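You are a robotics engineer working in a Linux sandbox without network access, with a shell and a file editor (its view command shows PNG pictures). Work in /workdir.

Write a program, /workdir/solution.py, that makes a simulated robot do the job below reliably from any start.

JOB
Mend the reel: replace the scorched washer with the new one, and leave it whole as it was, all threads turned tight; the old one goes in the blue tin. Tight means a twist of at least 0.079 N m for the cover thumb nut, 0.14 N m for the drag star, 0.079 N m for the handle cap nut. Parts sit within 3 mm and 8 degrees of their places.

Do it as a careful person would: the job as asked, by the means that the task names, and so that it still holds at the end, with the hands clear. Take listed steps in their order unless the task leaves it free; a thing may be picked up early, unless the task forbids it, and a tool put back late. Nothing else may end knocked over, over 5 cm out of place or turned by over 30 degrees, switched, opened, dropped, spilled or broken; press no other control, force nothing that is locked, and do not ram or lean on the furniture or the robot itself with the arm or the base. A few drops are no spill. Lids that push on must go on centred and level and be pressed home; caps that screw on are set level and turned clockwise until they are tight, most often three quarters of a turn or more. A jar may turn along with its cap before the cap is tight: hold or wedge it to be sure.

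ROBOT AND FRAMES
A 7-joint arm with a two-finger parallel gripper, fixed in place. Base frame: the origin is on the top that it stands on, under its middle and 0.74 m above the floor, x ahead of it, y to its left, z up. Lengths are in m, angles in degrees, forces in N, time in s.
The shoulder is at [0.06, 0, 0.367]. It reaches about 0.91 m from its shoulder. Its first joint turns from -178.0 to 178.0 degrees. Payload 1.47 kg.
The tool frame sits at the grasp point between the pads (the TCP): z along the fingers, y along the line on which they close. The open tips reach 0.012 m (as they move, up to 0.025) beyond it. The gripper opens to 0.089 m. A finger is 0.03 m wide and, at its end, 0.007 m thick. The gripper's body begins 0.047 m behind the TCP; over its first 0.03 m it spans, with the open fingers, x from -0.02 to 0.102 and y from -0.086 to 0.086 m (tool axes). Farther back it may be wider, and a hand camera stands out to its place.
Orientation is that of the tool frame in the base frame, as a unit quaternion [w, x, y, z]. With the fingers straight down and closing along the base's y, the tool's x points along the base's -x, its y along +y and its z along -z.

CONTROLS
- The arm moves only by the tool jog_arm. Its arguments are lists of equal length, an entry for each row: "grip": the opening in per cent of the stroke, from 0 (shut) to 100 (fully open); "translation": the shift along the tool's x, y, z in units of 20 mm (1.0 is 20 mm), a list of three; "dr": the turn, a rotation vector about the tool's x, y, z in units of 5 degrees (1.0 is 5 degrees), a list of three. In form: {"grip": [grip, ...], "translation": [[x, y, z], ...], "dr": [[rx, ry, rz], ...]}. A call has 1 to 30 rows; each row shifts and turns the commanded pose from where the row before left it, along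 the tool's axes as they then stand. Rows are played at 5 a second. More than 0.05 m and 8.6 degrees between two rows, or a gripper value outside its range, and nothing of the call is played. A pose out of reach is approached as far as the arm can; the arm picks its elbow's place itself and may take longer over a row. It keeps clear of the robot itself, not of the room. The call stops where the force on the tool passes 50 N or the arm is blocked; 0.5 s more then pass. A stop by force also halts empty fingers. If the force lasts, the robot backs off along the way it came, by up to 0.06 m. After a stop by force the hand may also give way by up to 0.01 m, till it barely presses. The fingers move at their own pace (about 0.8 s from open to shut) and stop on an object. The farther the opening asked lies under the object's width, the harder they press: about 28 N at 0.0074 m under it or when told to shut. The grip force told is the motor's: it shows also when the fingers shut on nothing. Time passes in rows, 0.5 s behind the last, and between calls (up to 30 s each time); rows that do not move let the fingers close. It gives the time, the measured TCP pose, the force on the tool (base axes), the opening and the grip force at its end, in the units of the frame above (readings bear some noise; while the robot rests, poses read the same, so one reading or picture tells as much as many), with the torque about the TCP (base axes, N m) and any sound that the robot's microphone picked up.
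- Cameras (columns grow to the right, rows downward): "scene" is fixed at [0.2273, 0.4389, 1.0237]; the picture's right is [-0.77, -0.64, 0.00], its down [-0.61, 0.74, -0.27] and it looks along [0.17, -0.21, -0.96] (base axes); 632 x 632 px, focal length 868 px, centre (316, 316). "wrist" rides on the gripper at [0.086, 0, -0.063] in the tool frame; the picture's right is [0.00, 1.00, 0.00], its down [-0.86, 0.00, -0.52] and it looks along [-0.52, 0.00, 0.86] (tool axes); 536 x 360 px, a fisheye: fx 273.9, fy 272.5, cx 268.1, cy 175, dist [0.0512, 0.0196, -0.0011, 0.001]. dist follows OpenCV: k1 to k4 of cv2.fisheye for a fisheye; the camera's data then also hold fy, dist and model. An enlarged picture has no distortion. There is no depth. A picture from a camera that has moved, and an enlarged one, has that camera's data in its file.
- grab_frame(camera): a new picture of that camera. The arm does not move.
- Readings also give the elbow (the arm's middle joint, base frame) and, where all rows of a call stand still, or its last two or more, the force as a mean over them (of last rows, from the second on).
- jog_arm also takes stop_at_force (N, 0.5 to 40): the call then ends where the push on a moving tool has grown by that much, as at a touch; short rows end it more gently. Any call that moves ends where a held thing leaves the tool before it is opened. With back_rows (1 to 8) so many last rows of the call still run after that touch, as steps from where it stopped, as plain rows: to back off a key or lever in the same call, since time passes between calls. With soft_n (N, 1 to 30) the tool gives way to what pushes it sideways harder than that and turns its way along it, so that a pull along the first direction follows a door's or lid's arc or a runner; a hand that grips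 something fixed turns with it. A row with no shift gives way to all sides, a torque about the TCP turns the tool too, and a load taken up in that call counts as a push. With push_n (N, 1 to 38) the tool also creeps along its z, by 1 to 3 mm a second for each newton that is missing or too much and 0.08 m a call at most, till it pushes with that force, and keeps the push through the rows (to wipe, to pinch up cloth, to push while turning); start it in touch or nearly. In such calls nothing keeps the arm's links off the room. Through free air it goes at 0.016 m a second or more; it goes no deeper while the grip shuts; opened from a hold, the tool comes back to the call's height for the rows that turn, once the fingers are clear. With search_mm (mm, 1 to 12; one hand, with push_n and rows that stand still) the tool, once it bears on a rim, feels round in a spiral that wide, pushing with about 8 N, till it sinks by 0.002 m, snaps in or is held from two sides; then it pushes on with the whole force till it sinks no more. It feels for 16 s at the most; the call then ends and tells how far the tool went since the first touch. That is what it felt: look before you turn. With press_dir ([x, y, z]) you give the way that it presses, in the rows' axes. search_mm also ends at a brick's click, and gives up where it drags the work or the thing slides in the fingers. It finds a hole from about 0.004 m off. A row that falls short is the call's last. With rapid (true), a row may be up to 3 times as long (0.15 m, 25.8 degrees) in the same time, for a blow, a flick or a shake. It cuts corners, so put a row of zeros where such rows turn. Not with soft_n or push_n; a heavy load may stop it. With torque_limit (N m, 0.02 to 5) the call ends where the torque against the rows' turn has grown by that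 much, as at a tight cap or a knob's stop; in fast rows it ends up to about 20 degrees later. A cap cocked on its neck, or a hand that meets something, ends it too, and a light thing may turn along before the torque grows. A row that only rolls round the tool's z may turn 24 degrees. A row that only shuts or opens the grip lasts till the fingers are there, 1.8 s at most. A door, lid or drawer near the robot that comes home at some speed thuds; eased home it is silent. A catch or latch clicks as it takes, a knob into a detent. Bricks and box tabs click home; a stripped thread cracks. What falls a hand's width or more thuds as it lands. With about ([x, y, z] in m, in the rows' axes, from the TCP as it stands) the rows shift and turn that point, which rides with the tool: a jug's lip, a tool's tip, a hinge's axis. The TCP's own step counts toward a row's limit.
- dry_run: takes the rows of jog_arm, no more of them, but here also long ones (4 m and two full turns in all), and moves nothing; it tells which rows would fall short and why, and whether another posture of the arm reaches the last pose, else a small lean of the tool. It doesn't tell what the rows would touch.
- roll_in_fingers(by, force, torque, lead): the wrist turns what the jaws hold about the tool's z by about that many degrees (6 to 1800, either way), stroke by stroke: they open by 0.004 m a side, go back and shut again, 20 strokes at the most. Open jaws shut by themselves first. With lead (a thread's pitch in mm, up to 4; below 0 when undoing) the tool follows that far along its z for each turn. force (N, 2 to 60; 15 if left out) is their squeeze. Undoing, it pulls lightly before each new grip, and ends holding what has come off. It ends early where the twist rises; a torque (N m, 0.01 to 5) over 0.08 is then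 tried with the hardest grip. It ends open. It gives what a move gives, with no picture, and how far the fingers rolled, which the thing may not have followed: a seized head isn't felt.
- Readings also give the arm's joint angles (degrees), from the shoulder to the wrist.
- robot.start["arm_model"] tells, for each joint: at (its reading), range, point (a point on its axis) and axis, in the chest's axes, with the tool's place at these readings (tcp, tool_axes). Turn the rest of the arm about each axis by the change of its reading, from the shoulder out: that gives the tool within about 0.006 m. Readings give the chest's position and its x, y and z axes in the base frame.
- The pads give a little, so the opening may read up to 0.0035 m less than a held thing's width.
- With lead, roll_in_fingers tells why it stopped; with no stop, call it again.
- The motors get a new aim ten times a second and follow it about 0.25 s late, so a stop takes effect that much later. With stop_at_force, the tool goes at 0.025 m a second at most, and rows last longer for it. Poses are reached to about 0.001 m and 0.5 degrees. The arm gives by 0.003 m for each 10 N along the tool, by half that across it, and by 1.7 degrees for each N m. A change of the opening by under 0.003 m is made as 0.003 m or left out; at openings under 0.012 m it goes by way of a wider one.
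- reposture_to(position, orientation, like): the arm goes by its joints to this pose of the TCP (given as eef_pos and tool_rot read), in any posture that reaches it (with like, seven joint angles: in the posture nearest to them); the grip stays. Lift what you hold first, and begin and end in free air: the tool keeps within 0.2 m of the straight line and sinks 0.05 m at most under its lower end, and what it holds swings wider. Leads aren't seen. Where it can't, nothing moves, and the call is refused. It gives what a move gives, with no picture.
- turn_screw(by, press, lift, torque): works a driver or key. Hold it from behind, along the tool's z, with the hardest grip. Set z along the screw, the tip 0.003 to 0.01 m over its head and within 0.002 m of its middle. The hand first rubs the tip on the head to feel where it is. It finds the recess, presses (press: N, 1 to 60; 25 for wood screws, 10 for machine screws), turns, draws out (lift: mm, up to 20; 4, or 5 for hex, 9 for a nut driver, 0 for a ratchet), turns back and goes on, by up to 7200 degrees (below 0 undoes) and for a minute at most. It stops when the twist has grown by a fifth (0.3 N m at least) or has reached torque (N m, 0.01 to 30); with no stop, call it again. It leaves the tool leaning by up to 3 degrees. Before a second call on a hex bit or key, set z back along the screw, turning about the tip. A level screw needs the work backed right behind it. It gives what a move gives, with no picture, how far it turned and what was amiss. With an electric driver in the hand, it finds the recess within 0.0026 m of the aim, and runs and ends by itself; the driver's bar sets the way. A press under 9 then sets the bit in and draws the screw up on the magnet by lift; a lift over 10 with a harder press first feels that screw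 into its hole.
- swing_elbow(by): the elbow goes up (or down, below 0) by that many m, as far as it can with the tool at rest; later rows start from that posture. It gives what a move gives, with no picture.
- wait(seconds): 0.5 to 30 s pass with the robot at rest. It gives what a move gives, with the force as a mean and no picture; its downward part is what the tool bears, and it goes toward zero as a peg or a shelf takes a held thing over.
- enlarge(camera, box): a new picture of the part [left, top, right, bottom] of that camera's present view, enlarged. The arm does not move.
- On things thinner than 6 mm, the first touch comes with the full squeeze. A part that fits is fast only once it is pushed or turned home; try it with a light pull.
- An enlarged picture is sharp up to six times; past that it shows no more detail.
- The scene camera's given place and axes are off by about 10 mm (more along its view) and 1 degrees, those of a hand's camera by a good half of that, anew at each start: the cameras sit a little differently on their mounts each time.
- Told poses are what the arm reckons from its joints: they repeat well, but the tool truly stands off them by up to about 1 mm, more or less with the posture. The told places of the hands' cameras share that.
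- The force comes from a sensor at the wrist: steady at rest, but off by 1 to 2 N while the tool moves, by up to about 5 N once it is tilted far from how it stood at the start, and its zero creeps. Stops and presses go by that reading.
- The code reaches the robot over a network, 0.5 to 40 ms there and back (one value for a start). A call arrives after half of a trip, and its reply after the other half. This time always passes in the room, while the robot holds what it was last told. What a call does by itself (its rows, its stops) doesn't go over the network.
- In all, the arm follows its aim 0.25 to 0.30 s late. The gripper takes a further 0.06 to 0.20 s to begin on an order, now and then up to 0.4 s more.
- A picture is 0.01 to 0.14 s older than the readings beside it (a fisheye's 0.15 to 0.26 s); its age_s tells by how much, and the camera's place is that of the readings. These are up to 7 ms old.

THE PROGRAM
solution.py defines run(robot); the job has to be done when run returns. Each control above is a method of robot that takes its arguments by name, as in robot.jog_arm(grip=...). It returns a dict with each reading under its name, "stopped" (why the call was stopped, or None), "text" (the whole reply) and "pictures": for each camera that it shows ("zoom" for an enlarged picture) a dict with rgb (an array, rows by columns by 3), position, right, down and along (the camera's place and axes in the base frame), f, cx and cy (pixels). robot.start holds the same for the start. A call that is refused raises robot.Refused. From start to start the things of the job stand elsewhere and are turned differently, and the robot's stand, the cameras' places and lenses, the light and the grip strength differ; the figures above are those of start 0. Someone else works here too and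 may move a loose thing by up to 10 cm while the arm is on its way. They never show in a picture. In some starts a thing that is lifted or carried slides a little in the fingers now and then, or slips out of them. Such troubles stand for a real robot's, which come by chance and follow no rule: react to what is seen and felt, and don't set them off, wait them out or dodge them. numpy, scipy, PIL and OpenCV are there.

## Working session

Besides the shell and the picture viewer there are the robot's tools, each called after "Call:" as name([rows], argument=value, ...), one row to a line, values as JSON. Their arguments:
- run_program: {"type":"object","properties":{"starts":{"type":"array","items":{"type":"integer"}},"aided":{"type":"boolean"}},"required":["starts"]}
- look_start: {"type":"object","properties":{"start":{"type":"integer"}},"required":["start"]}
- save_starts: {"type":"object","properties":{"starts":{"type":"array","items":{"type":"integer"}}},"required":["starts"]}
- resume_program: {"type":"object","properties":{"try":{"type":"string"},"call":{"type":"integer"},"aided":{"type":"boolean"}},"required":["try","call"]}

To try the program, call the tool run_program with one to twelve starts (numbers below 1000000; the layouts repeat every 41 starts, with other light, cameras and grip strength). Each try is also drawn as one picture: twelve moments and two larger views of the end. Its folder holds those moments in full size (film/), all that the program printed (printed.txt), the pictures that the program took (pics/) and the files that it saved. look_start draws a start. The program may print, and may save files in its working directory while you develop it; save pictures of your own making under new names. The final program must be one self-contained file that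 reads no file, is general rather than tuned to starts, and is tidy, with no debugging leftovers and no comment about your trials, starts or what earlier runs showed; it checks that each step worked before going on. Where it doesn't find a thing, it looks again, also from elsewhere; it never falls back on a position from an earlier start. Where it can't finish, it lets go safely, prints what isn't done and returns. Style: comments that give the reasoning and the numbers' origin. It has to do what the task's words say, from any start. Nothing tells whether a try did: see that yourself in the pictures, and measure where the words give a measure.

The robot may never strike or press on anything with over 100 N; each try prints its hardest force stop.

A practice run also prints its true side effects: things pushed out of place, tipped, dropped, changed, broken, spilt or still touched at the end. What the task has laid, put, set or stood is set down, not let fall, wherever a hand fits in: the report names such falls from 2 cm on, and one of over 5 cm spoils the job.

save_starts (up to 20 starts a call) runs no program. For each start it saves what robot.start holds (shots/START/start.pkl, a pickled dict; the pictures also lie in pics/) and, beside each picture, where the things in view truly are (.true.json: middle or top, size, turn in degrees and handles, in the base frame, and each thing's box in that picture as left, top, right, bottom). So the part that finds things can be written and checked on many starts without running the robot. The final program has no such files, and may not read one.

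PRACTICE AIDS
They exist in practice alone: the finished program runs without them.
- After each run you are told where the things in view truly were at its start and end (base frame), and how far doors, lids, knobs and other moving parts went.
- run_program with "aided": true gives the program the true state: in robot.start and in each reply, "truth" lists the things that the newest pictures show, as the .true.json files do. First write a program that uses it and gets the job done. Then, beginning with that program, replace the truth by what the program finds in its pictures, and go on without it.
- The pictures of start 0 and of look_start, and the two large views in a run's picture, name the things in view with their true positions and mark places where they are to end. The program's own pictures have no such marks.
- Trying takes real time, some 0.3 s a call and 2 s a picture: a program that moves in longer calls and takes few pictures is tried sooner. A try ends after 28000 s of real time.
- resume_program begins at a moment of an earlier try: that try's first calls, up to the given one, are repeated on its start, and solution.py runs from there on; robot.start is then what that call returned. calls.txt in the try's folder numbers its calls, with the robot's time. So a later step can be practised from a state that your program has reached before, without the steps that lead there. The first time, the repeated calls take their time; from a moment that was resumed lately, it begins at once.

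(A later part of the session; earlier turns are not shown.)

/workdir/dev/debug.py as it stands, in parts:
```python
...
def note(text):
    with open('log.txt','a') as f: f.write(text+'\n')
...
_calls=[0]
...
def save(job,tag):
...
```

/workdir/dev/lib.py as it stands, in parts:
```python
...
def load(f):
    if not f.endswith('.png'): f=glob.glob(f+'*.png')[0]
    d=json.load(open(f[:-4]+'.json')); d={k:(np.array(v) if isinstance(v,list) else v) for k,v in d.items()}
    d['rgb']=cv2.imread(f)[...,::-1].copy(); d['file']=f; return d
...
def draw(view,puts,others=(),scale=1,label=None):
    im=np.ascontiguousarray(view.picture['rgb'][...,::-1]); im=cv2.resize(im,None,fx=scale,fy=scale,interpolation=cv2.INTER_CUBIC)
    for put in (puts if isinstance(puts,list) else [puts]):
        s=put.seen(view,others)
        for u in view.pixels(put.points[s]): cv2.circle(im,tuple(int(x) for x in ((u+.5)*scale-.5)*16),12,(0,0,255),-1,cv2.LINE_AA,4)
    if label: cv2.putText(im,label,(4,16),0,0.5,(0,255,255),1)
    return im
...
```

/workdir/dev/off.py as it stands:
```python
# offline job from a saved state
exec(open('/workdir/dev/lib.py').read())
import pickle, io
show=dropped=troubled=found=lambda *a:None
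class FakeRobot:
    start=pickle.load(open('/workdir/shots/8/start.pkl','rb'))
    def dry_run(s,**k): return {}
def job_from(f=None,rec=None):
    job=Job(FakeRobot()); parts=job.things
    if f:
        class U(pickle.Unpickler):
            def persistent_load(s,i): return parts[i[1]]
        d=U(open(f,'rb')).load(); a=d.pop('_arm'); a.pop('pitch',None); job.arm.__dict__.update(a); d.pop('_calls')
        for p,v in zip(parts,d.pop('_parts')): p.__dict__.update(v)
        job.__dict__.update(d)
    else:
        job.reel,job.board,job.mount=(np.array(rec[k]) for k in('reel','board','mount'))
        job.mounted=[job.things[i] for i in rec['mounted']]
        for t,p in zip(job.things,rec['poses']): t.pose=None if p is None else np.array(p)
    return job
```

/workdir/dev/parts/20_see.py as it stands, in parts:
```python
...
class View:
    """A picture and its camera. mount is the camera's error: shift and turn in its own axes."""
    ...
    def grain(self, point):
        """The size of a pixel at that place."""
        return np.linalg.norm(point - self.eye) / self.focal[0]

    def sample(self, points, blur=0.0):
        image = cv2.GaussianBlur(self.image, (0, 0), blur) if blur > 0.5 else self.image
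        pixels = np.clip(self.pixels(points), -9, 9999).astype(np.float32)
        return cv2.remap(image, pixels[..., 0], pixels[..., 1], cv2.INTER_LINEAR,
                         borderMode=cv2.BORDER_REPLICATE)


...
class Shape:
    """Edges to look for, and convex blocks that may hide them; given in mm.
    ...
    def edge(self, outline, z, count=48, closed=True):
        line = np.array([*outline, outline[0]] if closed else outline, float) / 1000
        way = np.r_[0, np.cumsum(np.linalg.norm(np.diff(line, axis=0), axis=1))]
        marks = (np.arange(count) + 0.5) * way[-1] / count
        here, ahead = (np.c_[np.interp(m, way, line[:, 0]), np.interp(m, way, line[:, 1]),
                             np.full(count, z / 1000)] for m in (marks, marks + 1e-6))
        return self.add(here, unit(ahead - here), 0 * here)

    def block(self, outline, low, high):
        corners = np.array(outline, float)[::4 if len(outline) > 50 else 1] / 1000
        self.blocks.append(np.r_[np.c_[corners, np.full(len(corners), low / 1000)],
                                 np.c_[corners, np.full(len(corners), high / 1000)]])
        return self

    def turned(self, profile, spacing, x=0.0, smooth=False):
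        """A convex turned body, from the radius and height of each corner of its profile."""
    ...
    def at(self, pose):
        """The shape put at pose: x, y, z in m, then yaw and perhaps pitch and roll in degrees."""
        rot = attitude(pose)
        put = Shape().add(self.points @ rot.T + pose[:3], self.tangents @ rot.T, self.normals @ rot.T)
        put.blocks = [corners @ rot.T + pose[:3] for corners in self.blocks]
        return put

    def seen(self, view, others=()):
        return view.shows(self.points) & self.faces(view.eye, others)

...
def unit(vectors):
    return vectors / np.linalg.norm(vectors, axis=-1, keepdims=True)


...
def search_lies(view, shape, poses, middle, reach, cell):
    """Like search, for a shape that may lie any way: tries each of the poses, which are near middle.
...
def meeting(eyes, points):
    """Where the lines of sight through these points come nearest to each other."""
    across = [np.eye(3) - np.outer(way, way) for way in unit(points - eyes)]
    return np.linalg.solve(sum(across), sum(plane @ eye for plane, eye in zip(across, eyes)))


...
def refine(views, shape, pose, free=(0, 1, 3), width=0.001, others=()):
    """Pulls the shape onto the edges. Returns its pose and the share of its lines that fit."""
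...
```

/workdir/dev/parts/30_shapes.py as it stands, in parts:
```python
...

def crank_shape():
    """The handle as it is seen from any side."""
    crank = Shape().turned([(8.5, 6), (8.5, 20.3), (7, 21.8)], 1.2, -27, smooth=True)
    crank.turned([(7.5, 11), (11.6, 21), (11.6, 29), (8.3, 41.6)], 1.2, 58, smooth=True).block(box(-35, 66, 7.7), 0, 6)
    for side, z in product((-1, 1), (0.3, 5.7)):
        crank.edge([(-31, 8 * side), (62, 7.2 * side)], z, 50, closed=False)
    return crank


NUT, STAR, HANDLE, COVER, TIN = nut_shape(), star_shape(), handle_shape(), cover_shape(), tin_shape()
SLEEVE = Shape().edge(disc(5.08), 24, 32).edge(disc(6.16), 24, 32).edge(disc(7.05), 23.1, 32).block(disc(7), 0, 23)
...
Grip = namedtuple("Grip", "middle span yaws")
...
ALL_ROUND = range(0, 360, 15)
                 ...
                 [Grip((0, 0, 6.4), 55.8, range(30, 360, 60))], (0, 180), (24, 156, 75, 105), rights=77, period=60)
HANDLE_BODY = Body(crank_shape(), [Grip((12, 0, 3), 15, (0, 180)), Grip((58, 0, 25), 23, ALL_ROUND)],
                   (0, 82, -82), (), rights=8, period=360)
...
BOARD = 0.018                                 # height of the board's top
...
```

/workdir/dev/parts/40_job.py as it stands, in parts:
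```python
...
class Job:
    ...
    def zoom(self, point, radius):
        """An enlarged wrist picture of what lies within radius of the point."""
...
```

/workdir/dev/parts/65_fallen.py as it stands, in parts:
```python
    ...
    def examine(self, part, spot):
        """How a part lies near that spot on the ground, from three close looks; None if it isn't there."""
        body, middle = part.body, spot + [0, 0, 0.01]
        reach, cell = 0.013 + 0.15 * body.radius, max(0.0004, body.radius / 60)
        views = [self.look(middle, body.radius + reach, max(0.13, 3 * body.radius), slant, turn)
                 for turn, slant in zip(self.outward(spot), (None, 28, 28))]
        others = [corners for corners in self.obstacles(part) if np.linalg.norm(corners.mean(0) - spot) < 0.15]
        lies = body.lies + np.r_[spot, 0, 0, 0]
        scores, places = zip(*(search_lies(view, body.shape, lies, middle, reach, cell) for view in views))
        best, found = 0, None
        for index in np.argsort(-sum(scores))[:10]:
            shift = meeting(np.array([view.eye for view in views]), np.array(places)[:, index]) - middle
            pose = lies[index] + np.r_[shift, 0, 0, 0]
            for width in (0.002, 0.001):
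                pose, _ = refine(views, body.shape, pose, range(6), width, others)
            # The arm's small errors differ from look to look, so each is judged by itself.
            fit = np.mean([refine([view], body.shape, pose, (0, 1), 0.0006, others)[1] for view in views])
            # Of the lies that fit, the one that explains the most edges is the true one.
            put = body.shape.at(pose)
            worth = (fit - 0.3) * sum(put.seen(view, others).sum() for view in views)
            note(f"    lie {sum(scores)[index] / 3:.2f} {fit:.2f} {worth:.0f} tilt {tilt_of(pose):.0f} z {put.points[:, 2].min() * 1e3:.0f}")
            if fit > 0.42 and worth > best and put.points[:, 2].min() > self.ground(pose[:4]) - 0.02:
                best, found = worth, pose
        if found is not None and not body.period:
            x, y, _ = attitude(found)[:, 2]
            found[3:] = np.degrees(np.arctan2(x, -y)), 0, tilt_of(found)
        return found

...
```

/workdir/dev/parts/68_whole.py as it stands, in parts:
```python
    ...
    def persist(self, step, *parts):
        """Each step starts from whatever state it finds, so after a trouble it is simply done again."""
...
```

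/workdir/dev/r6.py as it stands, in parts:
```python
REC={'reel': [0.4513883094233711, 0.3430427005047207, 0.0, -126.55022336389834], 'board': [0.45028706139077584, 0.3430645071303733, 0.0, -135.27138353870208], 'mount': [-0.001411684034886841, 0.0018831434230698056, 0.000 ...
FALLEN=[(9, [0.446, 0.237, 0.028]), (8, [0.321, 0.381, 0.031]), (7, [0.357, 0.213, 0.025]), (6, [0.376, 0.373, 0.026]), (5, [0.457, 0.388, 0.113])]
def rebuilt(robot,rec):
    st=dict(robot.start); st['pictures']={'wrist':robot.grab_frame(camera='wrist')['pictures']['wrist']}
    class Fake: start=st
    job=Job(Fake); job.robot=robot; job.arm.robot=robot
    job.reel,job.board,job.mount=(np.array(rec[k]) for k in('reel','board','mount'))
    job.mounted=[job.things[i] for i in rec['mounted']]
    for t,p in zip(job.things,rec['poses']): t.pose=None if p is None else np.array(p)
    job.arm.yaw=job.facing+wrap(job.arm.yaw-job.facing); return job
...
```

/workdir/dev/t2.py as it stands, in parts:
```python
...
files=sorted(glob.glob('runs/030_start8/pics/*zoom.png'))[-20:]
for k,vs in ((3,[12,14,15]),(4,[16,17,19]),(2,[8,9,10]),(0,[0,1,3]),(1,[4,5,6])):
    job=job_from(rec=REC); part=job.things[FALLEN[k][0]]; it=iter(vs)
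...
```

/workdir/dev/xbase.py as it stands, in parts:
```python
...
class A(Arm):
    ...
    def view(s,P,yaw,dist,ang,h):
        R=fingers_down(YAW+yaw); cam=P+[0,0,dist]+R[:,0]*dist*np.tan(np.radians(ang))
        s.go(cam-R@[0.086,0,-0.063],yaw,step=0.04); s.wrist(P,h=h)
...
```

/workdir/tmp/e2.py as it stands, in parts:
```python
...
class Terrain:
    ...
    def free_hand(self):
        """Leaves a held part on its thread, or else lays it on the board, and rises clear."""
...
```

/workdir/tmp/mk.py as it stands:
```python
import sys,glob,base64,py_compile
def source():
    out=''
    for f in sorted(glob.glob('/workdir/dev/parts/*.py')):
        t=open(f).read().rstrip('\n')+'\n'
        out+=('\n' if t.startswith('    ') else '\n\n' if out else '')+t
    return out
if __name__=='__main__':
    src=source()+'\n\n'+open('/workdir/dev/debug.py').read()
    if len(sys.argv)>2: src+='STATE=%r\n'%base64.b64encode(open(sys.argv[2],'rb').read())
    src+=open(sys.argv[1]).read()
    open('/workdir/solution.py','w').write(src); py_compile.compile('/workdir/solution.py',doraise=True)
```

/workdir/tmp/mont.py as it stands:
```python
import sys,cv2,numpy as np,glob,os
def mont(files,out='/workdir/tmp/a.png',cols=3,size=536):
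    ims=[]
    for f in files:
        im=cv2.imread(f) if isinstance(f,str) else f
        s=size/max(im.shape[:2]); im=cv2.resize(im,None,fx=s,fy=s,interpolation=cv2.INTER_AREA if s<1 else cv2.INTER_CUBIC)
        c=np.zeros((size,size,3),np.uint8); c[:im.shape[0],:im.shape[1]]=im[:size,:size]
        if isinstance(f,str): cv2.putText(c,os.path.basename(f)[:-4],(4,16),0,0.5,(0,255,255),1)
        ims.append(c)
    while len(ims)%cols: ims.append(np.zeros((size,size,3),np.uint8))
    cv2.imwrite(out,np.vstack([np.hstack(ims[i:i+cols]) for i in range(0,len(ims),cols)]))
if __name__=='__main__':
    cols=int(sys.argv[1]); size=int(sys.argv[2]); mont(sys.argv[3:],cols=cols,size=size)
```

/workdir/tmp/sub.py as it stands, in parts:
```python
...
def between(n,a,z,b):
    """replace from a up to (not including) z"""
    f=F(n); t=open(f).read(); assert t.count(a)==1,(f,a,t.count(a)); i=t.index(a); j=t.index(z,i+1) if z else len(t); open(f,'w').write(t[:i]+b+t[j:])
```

```bash
cd /workdir && cat dev/fit1.py | cut -c1-220; ls runs/030_start8/pics | tail -25; grep -v "^  " runs/030_start8/log.txt | tail -22; cat > dev/t3.py <<'E'
exec(open('/workdir/dev/off.py').read())
exec(open('/workdir/dev/r6.py').read().split('def rebuilt')[0])
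files=sorted(glob.glob('runs/030_start8/pics/*zoom.png'))[-20:]
k,vs=0,[0,1,3]
job=job_from(rec=REC); part=job.things[FALLEN[k][0]]; it=iter(vs)
for t in job.things:
    if t.pose is not None and t is not job.new and t is not job.tin: t.pose[2]=BOARD if t.pose[2]<.05 else .106
views=[View(load(files[i]),job.mount) for i in range(4)]
c=np.array(FALLEN[k][1]); body=part.body; spot=np.r_[c[:2],BOARD]; middle=spot+[0,0,.01]
lies=body.lies+np.r_[spot,0,0,0]
scores, places = zip(*(search_lies(view, body.shape, lies, middle, .02, .0009) for view in views))
index=np.argmax(sum(scores)); print(sum(scores)[index]/4)
shift = meeting(np.array([view.eye for view in views]), np.array(places)[:, index]) - middle
pose = lies[index] + np.r_[shift, 0, 0, 0]
for width in (0.002, 0.001): pose, _ = refine(views, body.shape, pose, range(6), width)
print(pose,[refine([v],body.shape,pose,(0,1),.0006)[1] for v in views])
np.save('tmp/hpose.npy',pose)
for i,v in enumerate(views): cv2.imwrite(f'tmp/h{i}.png',draw(v,body.shape.at(pose)))
E
python3 dev/t3.py && python3 tmp/mont.py 2 700 tmp/h0.png tmp/h1.png tmp/h2.png tmp/h3.png
```

```text
exec(open('/workdir/dev/lib.py').read())
exec(open('/workdir/dev/r6.py').read().split('def rebuilt')[0])
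mount=np.array(REC['mount']); files=sorted(glob.glob('runs/030_start8/pics/*zoom.png'))[-20:]
V=[View(load(f),mount) for f in files]
def lie(centre,mid,d,t,s=0):
    r=Rotation.from_euler('ZXZ',[d,t,s],degrees=True); return np.r_[centre-r.apply(mid),r.as_euler('ZYX',degrees=True)]
def prof(views,pose,rs,zs,x=0,sil=True):
    """edge strength of rings on the side that faces each camera"""
    R=attitude(pose); a=np.linspace(0,2*np.pi,72,endpoint=False); out=np.zeros((len(zs),len(rs))); 
    for v in views:
        e=R.T@(v.eye-pose[:3]); w=np.cos(a)*(e[0]-x)+np.sin(a)*e[1]>-0.01*np.linalg.norm(e)
        for i,z in enumerate(zs):
            P=np.stack([x+rs[None]*np.cos(a)[:,None],rs[None]*np.sin(a)[:,None],np.full((72,len(rs)),z)],-1)[w]
            T=np.c_[-np.sin(a),np.cos(a),0*a][w]@R.T; P=P@R.T+pose[:3]
            ac=unit(np.cross(P-v.eye,T[:,None])); g=v.grain(pose[:3])*.6
            out[i]+=np.sqrt(np.linalg.norm(v.sample(P+ac*g)-v.sample(P-ac*g),axis=2)).mean(0)/len(views)
    return out
nut=Shape().turned([(7.2,0),(8.3,3.3),(8.35,10.5),(6.05,12.8)],1).edge(disc(2.7),0,20)
slv=Shape().turned([(6.16,0),(7.05,.9),(7.05,23.1),(6.16,24)],1).edge(disc(5.08),0,32).edge(disc(5.08),24,32)
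hnd=Shape().turned([(8.5,6),(8.5,20.3),(7,22.1)],1.5,-27).turned([(6,10),(11.5,22),(11.5,30),(8,42)],1.5,58).block(box(-30,62,7.4),0,6)
for z in (0,6):
    for sd in (-1,1): hnd.edge([(-33,7.6*sd),(62,7.6*sd)],z,50,closed=False)
star=STAR+Shape().edge(disc(4.6),0,24).edge(disc(9.5),0,48)
out=[]
for name,shape,mid,c,vs,lies in (('nut128',nut,6.4,FALLEN[3][1],[12,14,15],[(d,128,0) for d in range(0,360,15)]),('nut180',nut,6.4,FALLEN[4][1],[16,17,18,19],[(0,180,0)]),
   ('slv',slv,12,FALLEN[2][1],[8,9,10,11],[(d,90,0) for d in range(0,180,10)]),('hnd',hnd,21,FALLEN[0][1],[0,1,3],[(d,t,0) for d in range(0,360,4) for t in(82,-82)]),
   ('star',star,5,FALLEN[1][1],[4,5,6,7],[(d,160,s) for d in range(0,360,45) for s in range(0,60,5)])):
    c=np.array(c); vs=[V[i] for i in vs]; m=np.array([.017 if name=='hnd' else 0,0,mid/1000]); t0=time.time()
    f=search_lies(vs[0],shape,[lie(c,m,*l) for l in lies],c,0.006,0.0003 if name!='hnd' else .0006)
    sc,p=f[0]; 
    for w in (0.002,0.001): p,fit=refine(vs,shape,p,range(6),w)
    print(name,round(sc,2),round(fit,2),p*[1e3,1e3,1e3,1,1,1],round(time.time()-t0,1))
    for v in vs[:3]: out.append(draw(v,shape.at(p)))
    if name[:3]=='nut': rs,zs=np.arange(.002,.009,.0001),np.arange(-.001,.014,.0002); print(peaks(prof(vs,p,rs,zs),rs,zs,10))
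    if name=='star': rs,zs=np.arange(.003,.012,.0001),np.arange(-.002,.006,.0002); print(peaks(prof(vs,p,rs,zs),rs,zs,6))
ims=[cv2.resize(i,(320,320),interpolation=cv2.INTER_AREA) for i in out]
cv2.imwrite('tmp/a.png',np.vstack([np.hstack(ims[i::3]) for i in range(3)]))
433_zoom.png
435_zoom.json
435_zoom.png
437_zoom.json
437_zoom.png
439_zoom.json
439_zoom.png
441_zoom.json
441_zoom.png
443_zoom.json
443_zoom.png
446_zoom.json
446_zoom.png
448_zoom.json
448_zoom.png
450_zoom.json
450_zoom.png
452_zoom.json
452_zoom.png
454_zoom.json
454_zoom.png
456_zoom.json
456_zoom.png
458_zoom.json
458_zoom.png
handle [0.446, 0.237, 0.028] 0 10
handle [0.446, 0.237, 0.028] -70 35
handle [0.446, 0.237, 0.028] 30 35
handle [0.446, 0.237, 0.028] 130 35
drag star [0.321, 0.381, 0.031] 0 10
drag star [0.321, 0.381, 0.031] -70 35
drag star [0.321, 0.381, 0.031] 30 35
drag star [0.321, 0.381, 0.031] 130 35
sleeve [0.357, 0.213, 0.025] 0 10
sleeve [0.357, 0.213, 0.025] -70 35
sleeve [0.357, 0.213, 0.025] 30 35
sleeve [0.357, 0.213, 0.025] 130 35
cover thumb nut [0.376, 0.373, 0.026] 0 10
cover thumb nut [0.376, 0.373, 0.026] -70 35
cover thumb nut [0.376, 0.373, 0.026] 30 35
cover thumb nut [0.376, 0.373, 0.026] 130 35
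cover thumb nut [0.457, 0.388, 0.113] 0 10
cover thumb nut [0.457, 0.388, 0.113] -70 35
cover thumb nut [0.457, 0.388, 0.113] 30 35
cover thumb nut [0.457, 0.388, 0.113] 130 35
0.7174216125811921
[  0.468   0.253   0.025 165.193   0.278 -80.727] [0.402055948972702, 0.31897932291030884, 0.3552638590335846, 0.31833526492118835]
```

View /workdir/tmp/a.png

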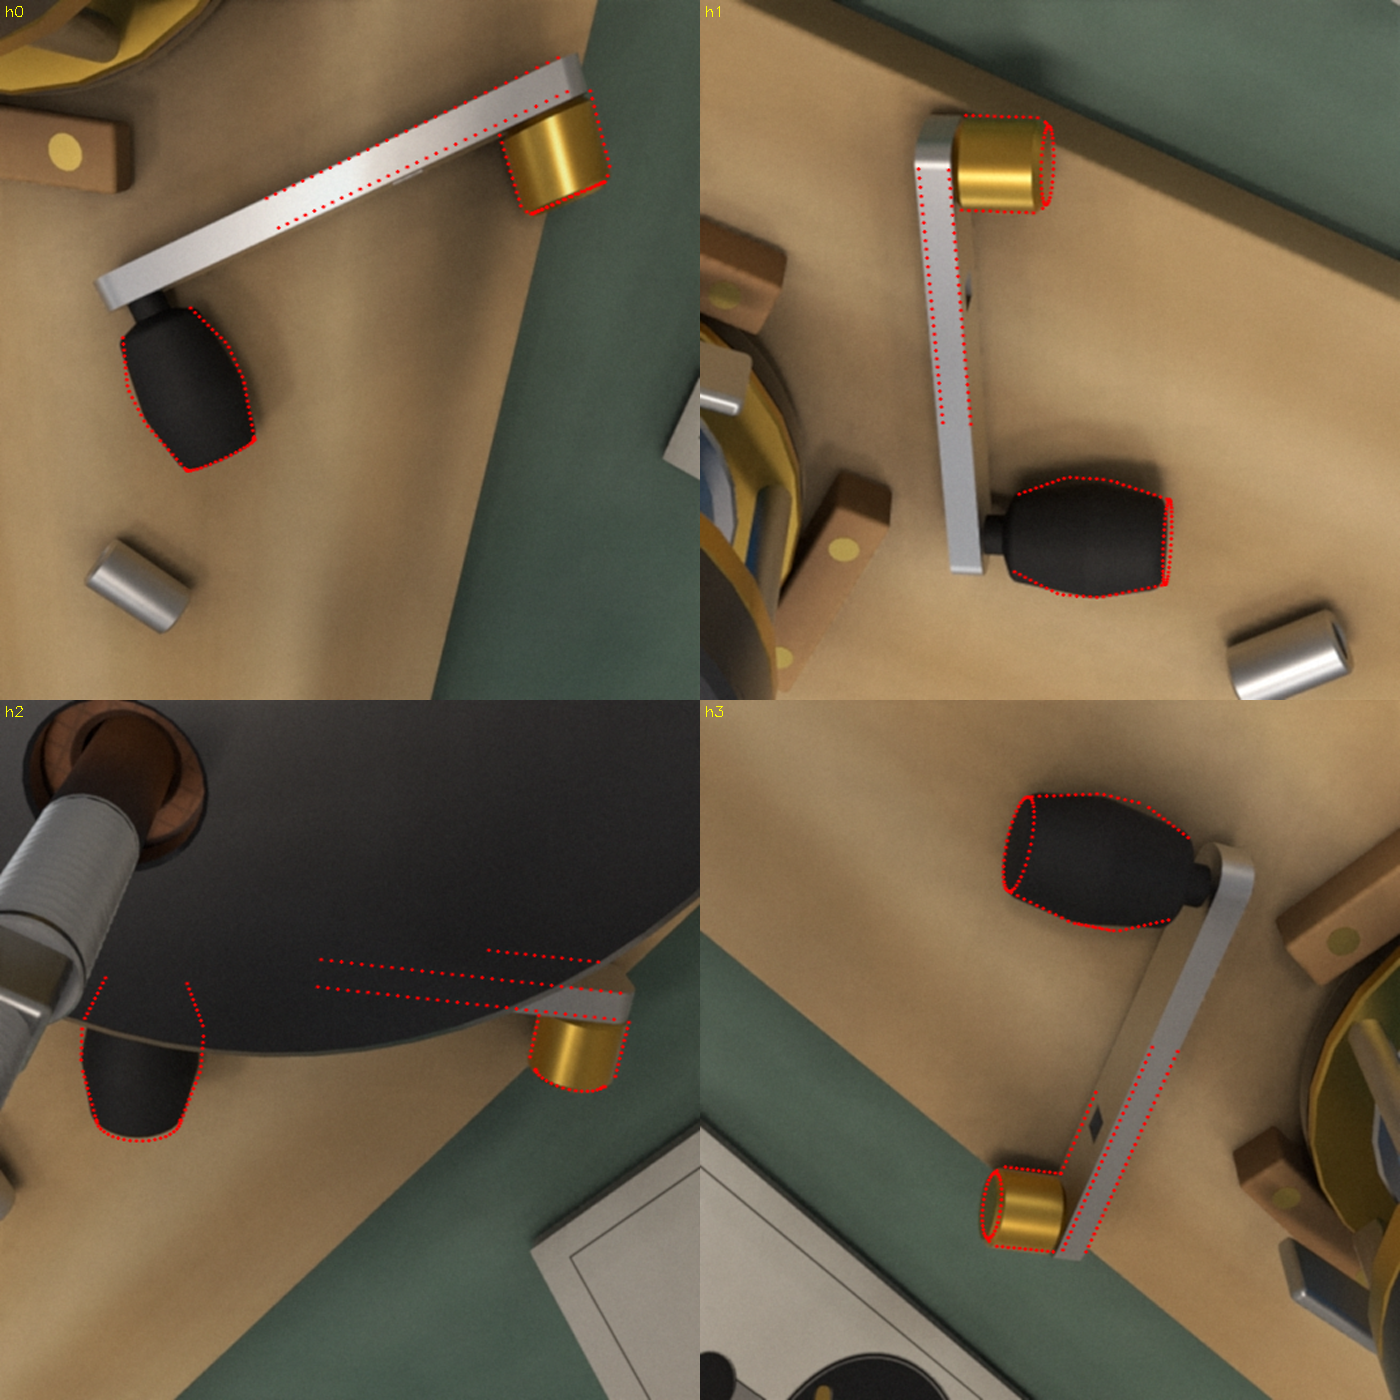

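```bash
cd /workdir && cat > dev/t4.py <<'E'
exec(open('/workdir/dev/off.py').read())
exec(open('/workdir/dev/r6.py').read().split('def rebuilt')[0])
files=sorted(glob.glob('runs/030_start8/pics/*zoom.png'))[-20:]
mount=np.array(REC['mount']); views=[View(load(files[i]),mount) for i in (0,1,3)]
pose=np.load('tmp/hpose.npy')
def crank(p):
    z0,z1,w0,w1,cr,c1,ct,c2,kx,r0,k0,r1,k1,k2,r3,k3=p
    c=Shape().turned([(cr,7),(cr,c1),(ct,c2)],1.2,-27,smooth=True).turned([(r0,k0),(r1,k1),(r1,k2),(r3,k3)],1.2,kx,smooth=True)
    c.block([(-34,-w0),(62,-w1),(62,w1),(-34,w0)],z0,z1)
    for side,z in product((-1,1),(z0,z1)): c.edge([(-30,w0*side),(60,w1*side)],z,50,closed=False)
    return c
p=np.array([-.4,6,8,7.2,8.5,20.3,7,21.8,58,7.5,11,11.6,21,29,8.3,41.6])
def strength(p,poses):
    s=crank(p); tot=0;n=0
    for v,q in zip(views,poses):
        put=s.at(q); i=put.seen(v); P=put.points[i]; ac=unit(np.cross(P-v.eye,put.tangents[i]))*v.grain(q[:3])*1.0
        g=np.linalg.norm(v.sample((P+ac)[None])-v.sample((P-ac)[None]),axis=2)[0]; tot+=np.sqrt(g).sum(); n+=len(g)
    return tot/n
for it in range(4):
    for w in (.002,.001): pose,f=refine(views,crank(p),pose,range(6),w)
    rs=[refine([v],crank(p),pose,(0,1),.0006) for v in views]; poses=[r[0] for r in rs]
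    print(p,f,[round(r[1],2) for r in rs],pose)
    for j in range(len(p)):
        ds=np.arange(-1.5,1.51,.15)*(2 if j in(10,12,13) else 1)
        p[j]+=ds[np.argmax([strength(p+d*np.eye(len(p))[j],poses) for d in ds])]
for i,v in enumerate(views): cv2.imwrite(f'tmp/h{i}.png',draw(v,crank(p).at(poses[i])))
E
python3 dev/t4.py && python3 tmp/mont.py 3 560 tmp/h0.png tmp/h1.png tmp/h2.png
```

```text
[-0.4  6.   8.   7.2  8.5 20.3  7.  21.8 58.   7.5 11.  11.6 21.  29.   8.3 41.6] 0.5011341571807861 [0.65, 0.2, 0.72] [  0.468   0.253   0.026 164.758   0.495 -82.487]
[-0.4   6.    7.85  7.2   8.35 19.85  6.4  21.8  58.15  8.1  11.   11.3  22.8  31.7   8.3  41.3 ] 0.5421825051307678 [0.72, 0.24, 0.7] [  0.468   0.253   0.026 164.83    0.494 -82.143]
[-0.4   6.    7.7   7.2   8.35 19.1   6.4  21.8  57.85  8.55 11.3  11.15 24.3  31.7   8.45 41.15] 0.5847503542900085 [0.78, 0.22, 0.79] [  0.468   0.253   0.026 164.871   0.326 -81.98 ]
[-0.4   6.    7.7   7.05  8.35 18.95  6.4  21.8  57.85  8.7  11.3  11.15 25.5  30.5   8.6  41.  ] 0.600488007068634 [0.82, 0.23, 0.8] [  0.468   0.253   0.026 164.87    0.213 -81.813]
```

View /workdir/tmp/a.png

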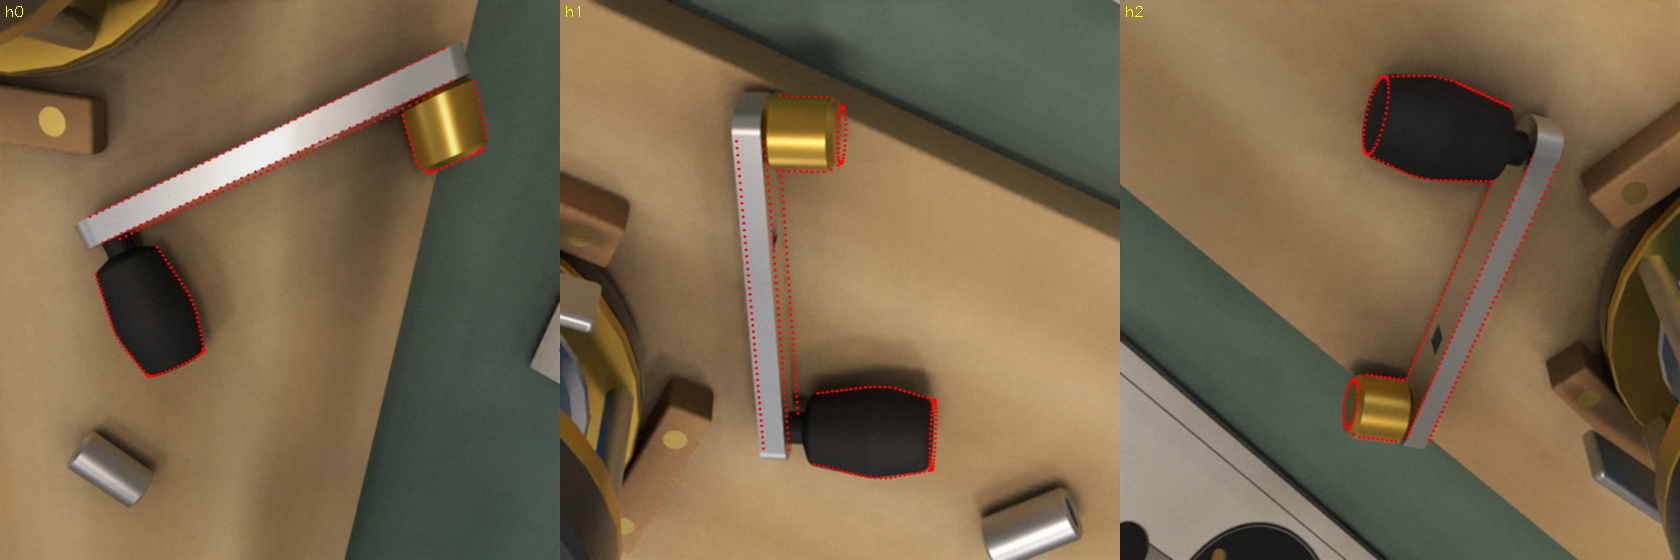

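```bash
cd /workdir && python3 - <<'E'
import sys; sys.path.insert(0,'tmp'); from sub import *
between('30','def crank_shape():','NUT, STAR, HANDLE','''def crank_shape():
    """The handle as it is seen from any side."""
    crank = Shape().turned([(8.35, 7), (8.35, 19.6), (6.6, 22.1)], 1.2, -27, smooth=True)
    crank.turned([(8.6, 11.5), (11.2, 25), (11.2, 31), (8.6, 41.3)], 1.2, 58, smooth=True)
    for side, z in product((-1, 1), (0, 6.3)):
        crank.edge([(-30, 7.8 * side), (60, 7.1 * side)], z, 50, closed=False)
    return crank.block([(-35, -7.8), (65, -7.05), (65, 7.05), (-35, 7.8)], 0, 6.3)


''')
sub('65','pose, (0, 1), 0.0006, others)[1] for view in views])','pose, (0, 1), 0.0018, others)[1] for view in views])')
sub('30','Grip((58, 0, 25), 23, ALL_ROUND)','Grip((58, 0, 27), 22.4, ALL_ROUND)')
E
sed -i 's/for k,vs in ((3,\[12,14,15\]),(4,\[16,17,19\]),(2,\[8,9,10\]),(0,\[0,1,3\]),(1,\[4,5,6\])):/for k,vs in ((0,[0,1,3]),(1,[4,5,6]),(3,[12,14,15]),(4,[16,17,19]),(2,[8,9,10])):/' dev/t2.py && python3 dev/t2.py 2>&1 | awk '/^==/{n=0} /lie/{n++; if(n>5) next} {print}'
```

```text
== handle
    lie 0.78 0.75 383 tilt 82 z 18
    lie 0.47 0.26 -36 tilt 87 z 19
    lie 0.46 0.34 31 tilt 81 z 18
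    lie 0.43 0.49 165 tilt 85 z 17
    lie 0.41 0.18 -134 tilt 2 z 28
[  0.469   0.253   0.026 164.921   0.088 -81.796] 9.089553356170654
  way 7 [ 21.55  -41.796  -0.118] span 0.0224 release 40
  way 9 [ 21.537 -36.796  -0.11 ] span 0.0224 release 44
  way 23 [ 21.525 -31.796  -0.104] span 0.0224 release 46
1.0499615669250488
== drag star
    lie 0.55 0.61 224 tilt 18 z 18
    lie 0.54 0.59 270 tilt 162 z 18
    lie 0.53 0.49 137 tilt 12 z 23
    lie 0.51 0.62 236 tilt 18 z 18
    lie 0.51 0.61 228 tilt 18 z 19
[   0.324    0.384    0.035 -106.746  -15.383  170.779] 10.280931234359741
  way 30 [-11.541 -52.122   0.11 ] span 0.055799999999999995 release 40
  way 31 [-11.527 -47.122   0.099] span 0.055799999999999995 release 40
  way 45 [-11.516 -42.122   0.091] span 0.055799999999999995 release 44
2.1435980796813965
== cover thumb nut
    lie 0.53 0.72 290 tilt 128 z 18
    lie 0.48 0.72 290 tilt 128 z 18
    lie 0.46 0.48 98 tilt 54 z 16
    lie 0.44 0.41 65 tilt 48 z 16
    lie 0.42 0.48 106 tilt 42 z 17
[  0.379   0.379   0.031 -13.908   0.    128.383] 6.646723747253418
  way 350 [106.55   0.     0.  ] span 0.018 release 0
  way 350 [116.55   0.     0.  ] span 0.018 release 0
  way 351 [126.55   0.     0.  ] span 0.018 release 0
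0.6581697463989258
== cover thumb nut
    lie 0.71 0.77 319 tilt 178 z 106
    lie 0.49 0.48 113 tilt 7 z 107
    lie 0.45 0.43 80 tilt 38 z 108
    lie 0.44 0.52 133 tilt 40 z 103
    lie 0.42 0.47 100 tilt 40 z 107
[  0.458   0.388   0.119 137.501   0.    178.053] 3.950256824493408
  way 225 [-5.948 -1.947  0.   ] span 0.0156 release -58
  way 226 [-20.957  -1.881   0.504] span 0.0156 release -58
  way 226 [-5.948  3.053  0.   ] span 0.0156 release -52
1.0832791328430176
== sleeve
    lie 0.52 0.60 180 tilt 90 z 18
    lie 0.52 0.59 178 tilt 90 z 18
    lie 0.44 0.43 80 tilt 90 z 17
    lie 0.44 0.43 80 tilt 90 z 17
    lie 0.37 0.34 28 tilt 71 z 15
[   0.36     0.201    0.025 -168.46     0.      89.795] 3.724958896636963
  way 186 [-131.91    -4.795    0.   ] span 0.0135 release 2
  way 186 [-131.91     5.205    0.   ] span 0.0135 release -2
  way 187 [-131.91     0.205    0.   ] span 0.0135 release -6
0.649611234664917
```

```bash
cd /workdir && python3 - <<'E'
t=open('dev/r6.py').read()
head=t.split('@guarded')[0]
open('dev/r7.py','w').write(head+'''
POSES={9:[0.469,0.253,0.026,164.921,0.088,-81.796],8:[0.324,0.384,0.035,-106.746,-15.383,170.779],6:[0.379,0.379,0.031,-13.908,0.,128.383],5:[0.458,0.388,0.119,137.501,0.,178.053],7:[0.36,0.201,0.025,-168.46,0.,89.795]}
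@guarded
def run(robot):
    job=rebuilt(robot,REC); _calls[0]=365
    for i,p in POSES.items(): job.things[i].pose=np.array(p)
    for t in job.things:
        if t.pose is not None and len(t.pose)==4 and t is not job.new and t is not job.tin: t.pose[2]=BOARD
    for i,c in FALLEN:
        part=job.things[i]; part.pose=np.r_[c[0]+.02,c[1]-.02,0.1,0]; part.astray=True
        note(f"== recover {part.name}")
        try: job.persist(job.locate,part)
        except Trouble as t: note(f"GAVE UP {t}"); part.pose=np.array(POSES[i])
        save(job,f'r{i}')
    job.free_hand()
''')
E
python3 tmp/mk.py dev/r7.py; ls runs | tail -4; python3 -c "
exec(open('dev/r6.py').read().split('def rebuilt')[0]); print(REC['mounted'],REC['poses'])"
```

```text
029_start67
029_start68
029_start69
030_start8
[3, 4] [[0.15644883541457788, 0.21250137132762076, 0.018, -135.2625841619387], [0.24869118285268865, 0.3041498251656034, 0.018, -135.27138353870208], [0.24869118285268865, 0.3041498251656034, 0.03, -135.27138353870208], None, None, None, [0.376, 0.373, 0.014, 108.0], [0.357, 0.213, 0.016, -169.0], [0.321, 0.381, 0.014, 12.0], [0.446, 0.237, 0.014, 165.0], [0.30193027201178113, 0.3720517982276226, 0.018, 261.1327553505954]]
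```

Call:
resume_program(try="028_start8", call=364)

```text
start 8: the program ran to its end; ended at 2308 s after 694 calls; force stops 0; side effects: none; picture: runs/031_start8/film.png
truly, at the start (base frame, m): new washer middle [0.248, 0.304, 0.033], turned -135.0 degrees; reel side cover middle [0.449, 0.343, 0.103], turned -135.0 degrees; drag sleeve middle [0.43, 0.324, 0.112], turned -135.0 degrees; reel handle middle [0.418, 0.312, 0.159], turned -135.0 degrees; cover thumb nut middle [0.439, 0.384, 0.112], turned -135.0 degrees; cover thumb nut middle [0.49, 0.333, 0.112], turned -135.0 degrees; drag star middle [0.43, 0.324, 0.129], turned -135.0 degrees; handle cap nut middle [0.43, 0.324, 0.151], turned -135.0 degrees; tin top [0.156, 0.212, 0.022], turned -135.0 degrees; trolling reel frame middle [0.45, 0.341, 0.086], turned -135.0 degrees; reel project board middle [0.421, 0.371, 0.018], turned -135.0 degrees; blue tin middle [0.156, 0.212, 0.029], turned -135.0 degrees
truly, at the end (base frame, m): new washer middle [0.248, 0.304, 0.033], turned -135.0 degrees; reel side cover middle [0.451, 0.343, 0.103], turned -127.0 degrees; drag sleeve middle [0.399, 0.491, 0.03], turned -15.0 degrees; reel handle middle [0.397, 0.448, 0.039], turned -157.0 degrees; cover thumb nut middle [0.477, 0.511, 0.025], turned -103.0 degrees; cover thumb nut middle [0.464, 0.519, 0.026], turned -127.0 degrees; drag star middle [0.328, 0.245, 0.023], turned 145.0 degrees; handle cap nut middle [0.301, 0.372, 0.025], turned -129.0 degrees; tin top [0.156, 0.212, 0.022], turned -135.0 degrees; trolling reel frame middle [0.452, 0.342, 0.086], turned -127.0 degrees; reel project board middle [0.421, 0.371, 0.018], turned -135.0 degrees; reel leaflet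 middle [0.704, 0.212, 0.133], turned -140.0 degrees
the cover thumb nut lies where the hand can't get at it
the cover thumb nut lies where the hand can't get at it
the cover thumb nut lies where the hand can't get at it
the cover thumb nut lies where the hand can't get at it
the cover thumb nut lies where the hand can't get at it
the cover thumb nut lies where the hand can't get at it
the cover thumb nut lies where the hand can't get at it
the cover thumb nut lies where the hand can't get at it
the cover thumb nut lies where the hand can't get at it
the cover thumb nut lies where the hand can't get at it
the fingers met something beside the cover thumb nut
the fingers met something beside the cover thumb nut
the fingers met something beside the cover thumb nut
the fingers met something beside the cover thumb nut
the fingers met something beside the cover thumb nut
the fingers met something beside the cover thumb nut
the fingers met something beside the cover thumb nut
the fingers met something beside the cover thumb nut
the fingers met something beside the cover thumb nut
the fingers met something beside the cover thumb nut
```

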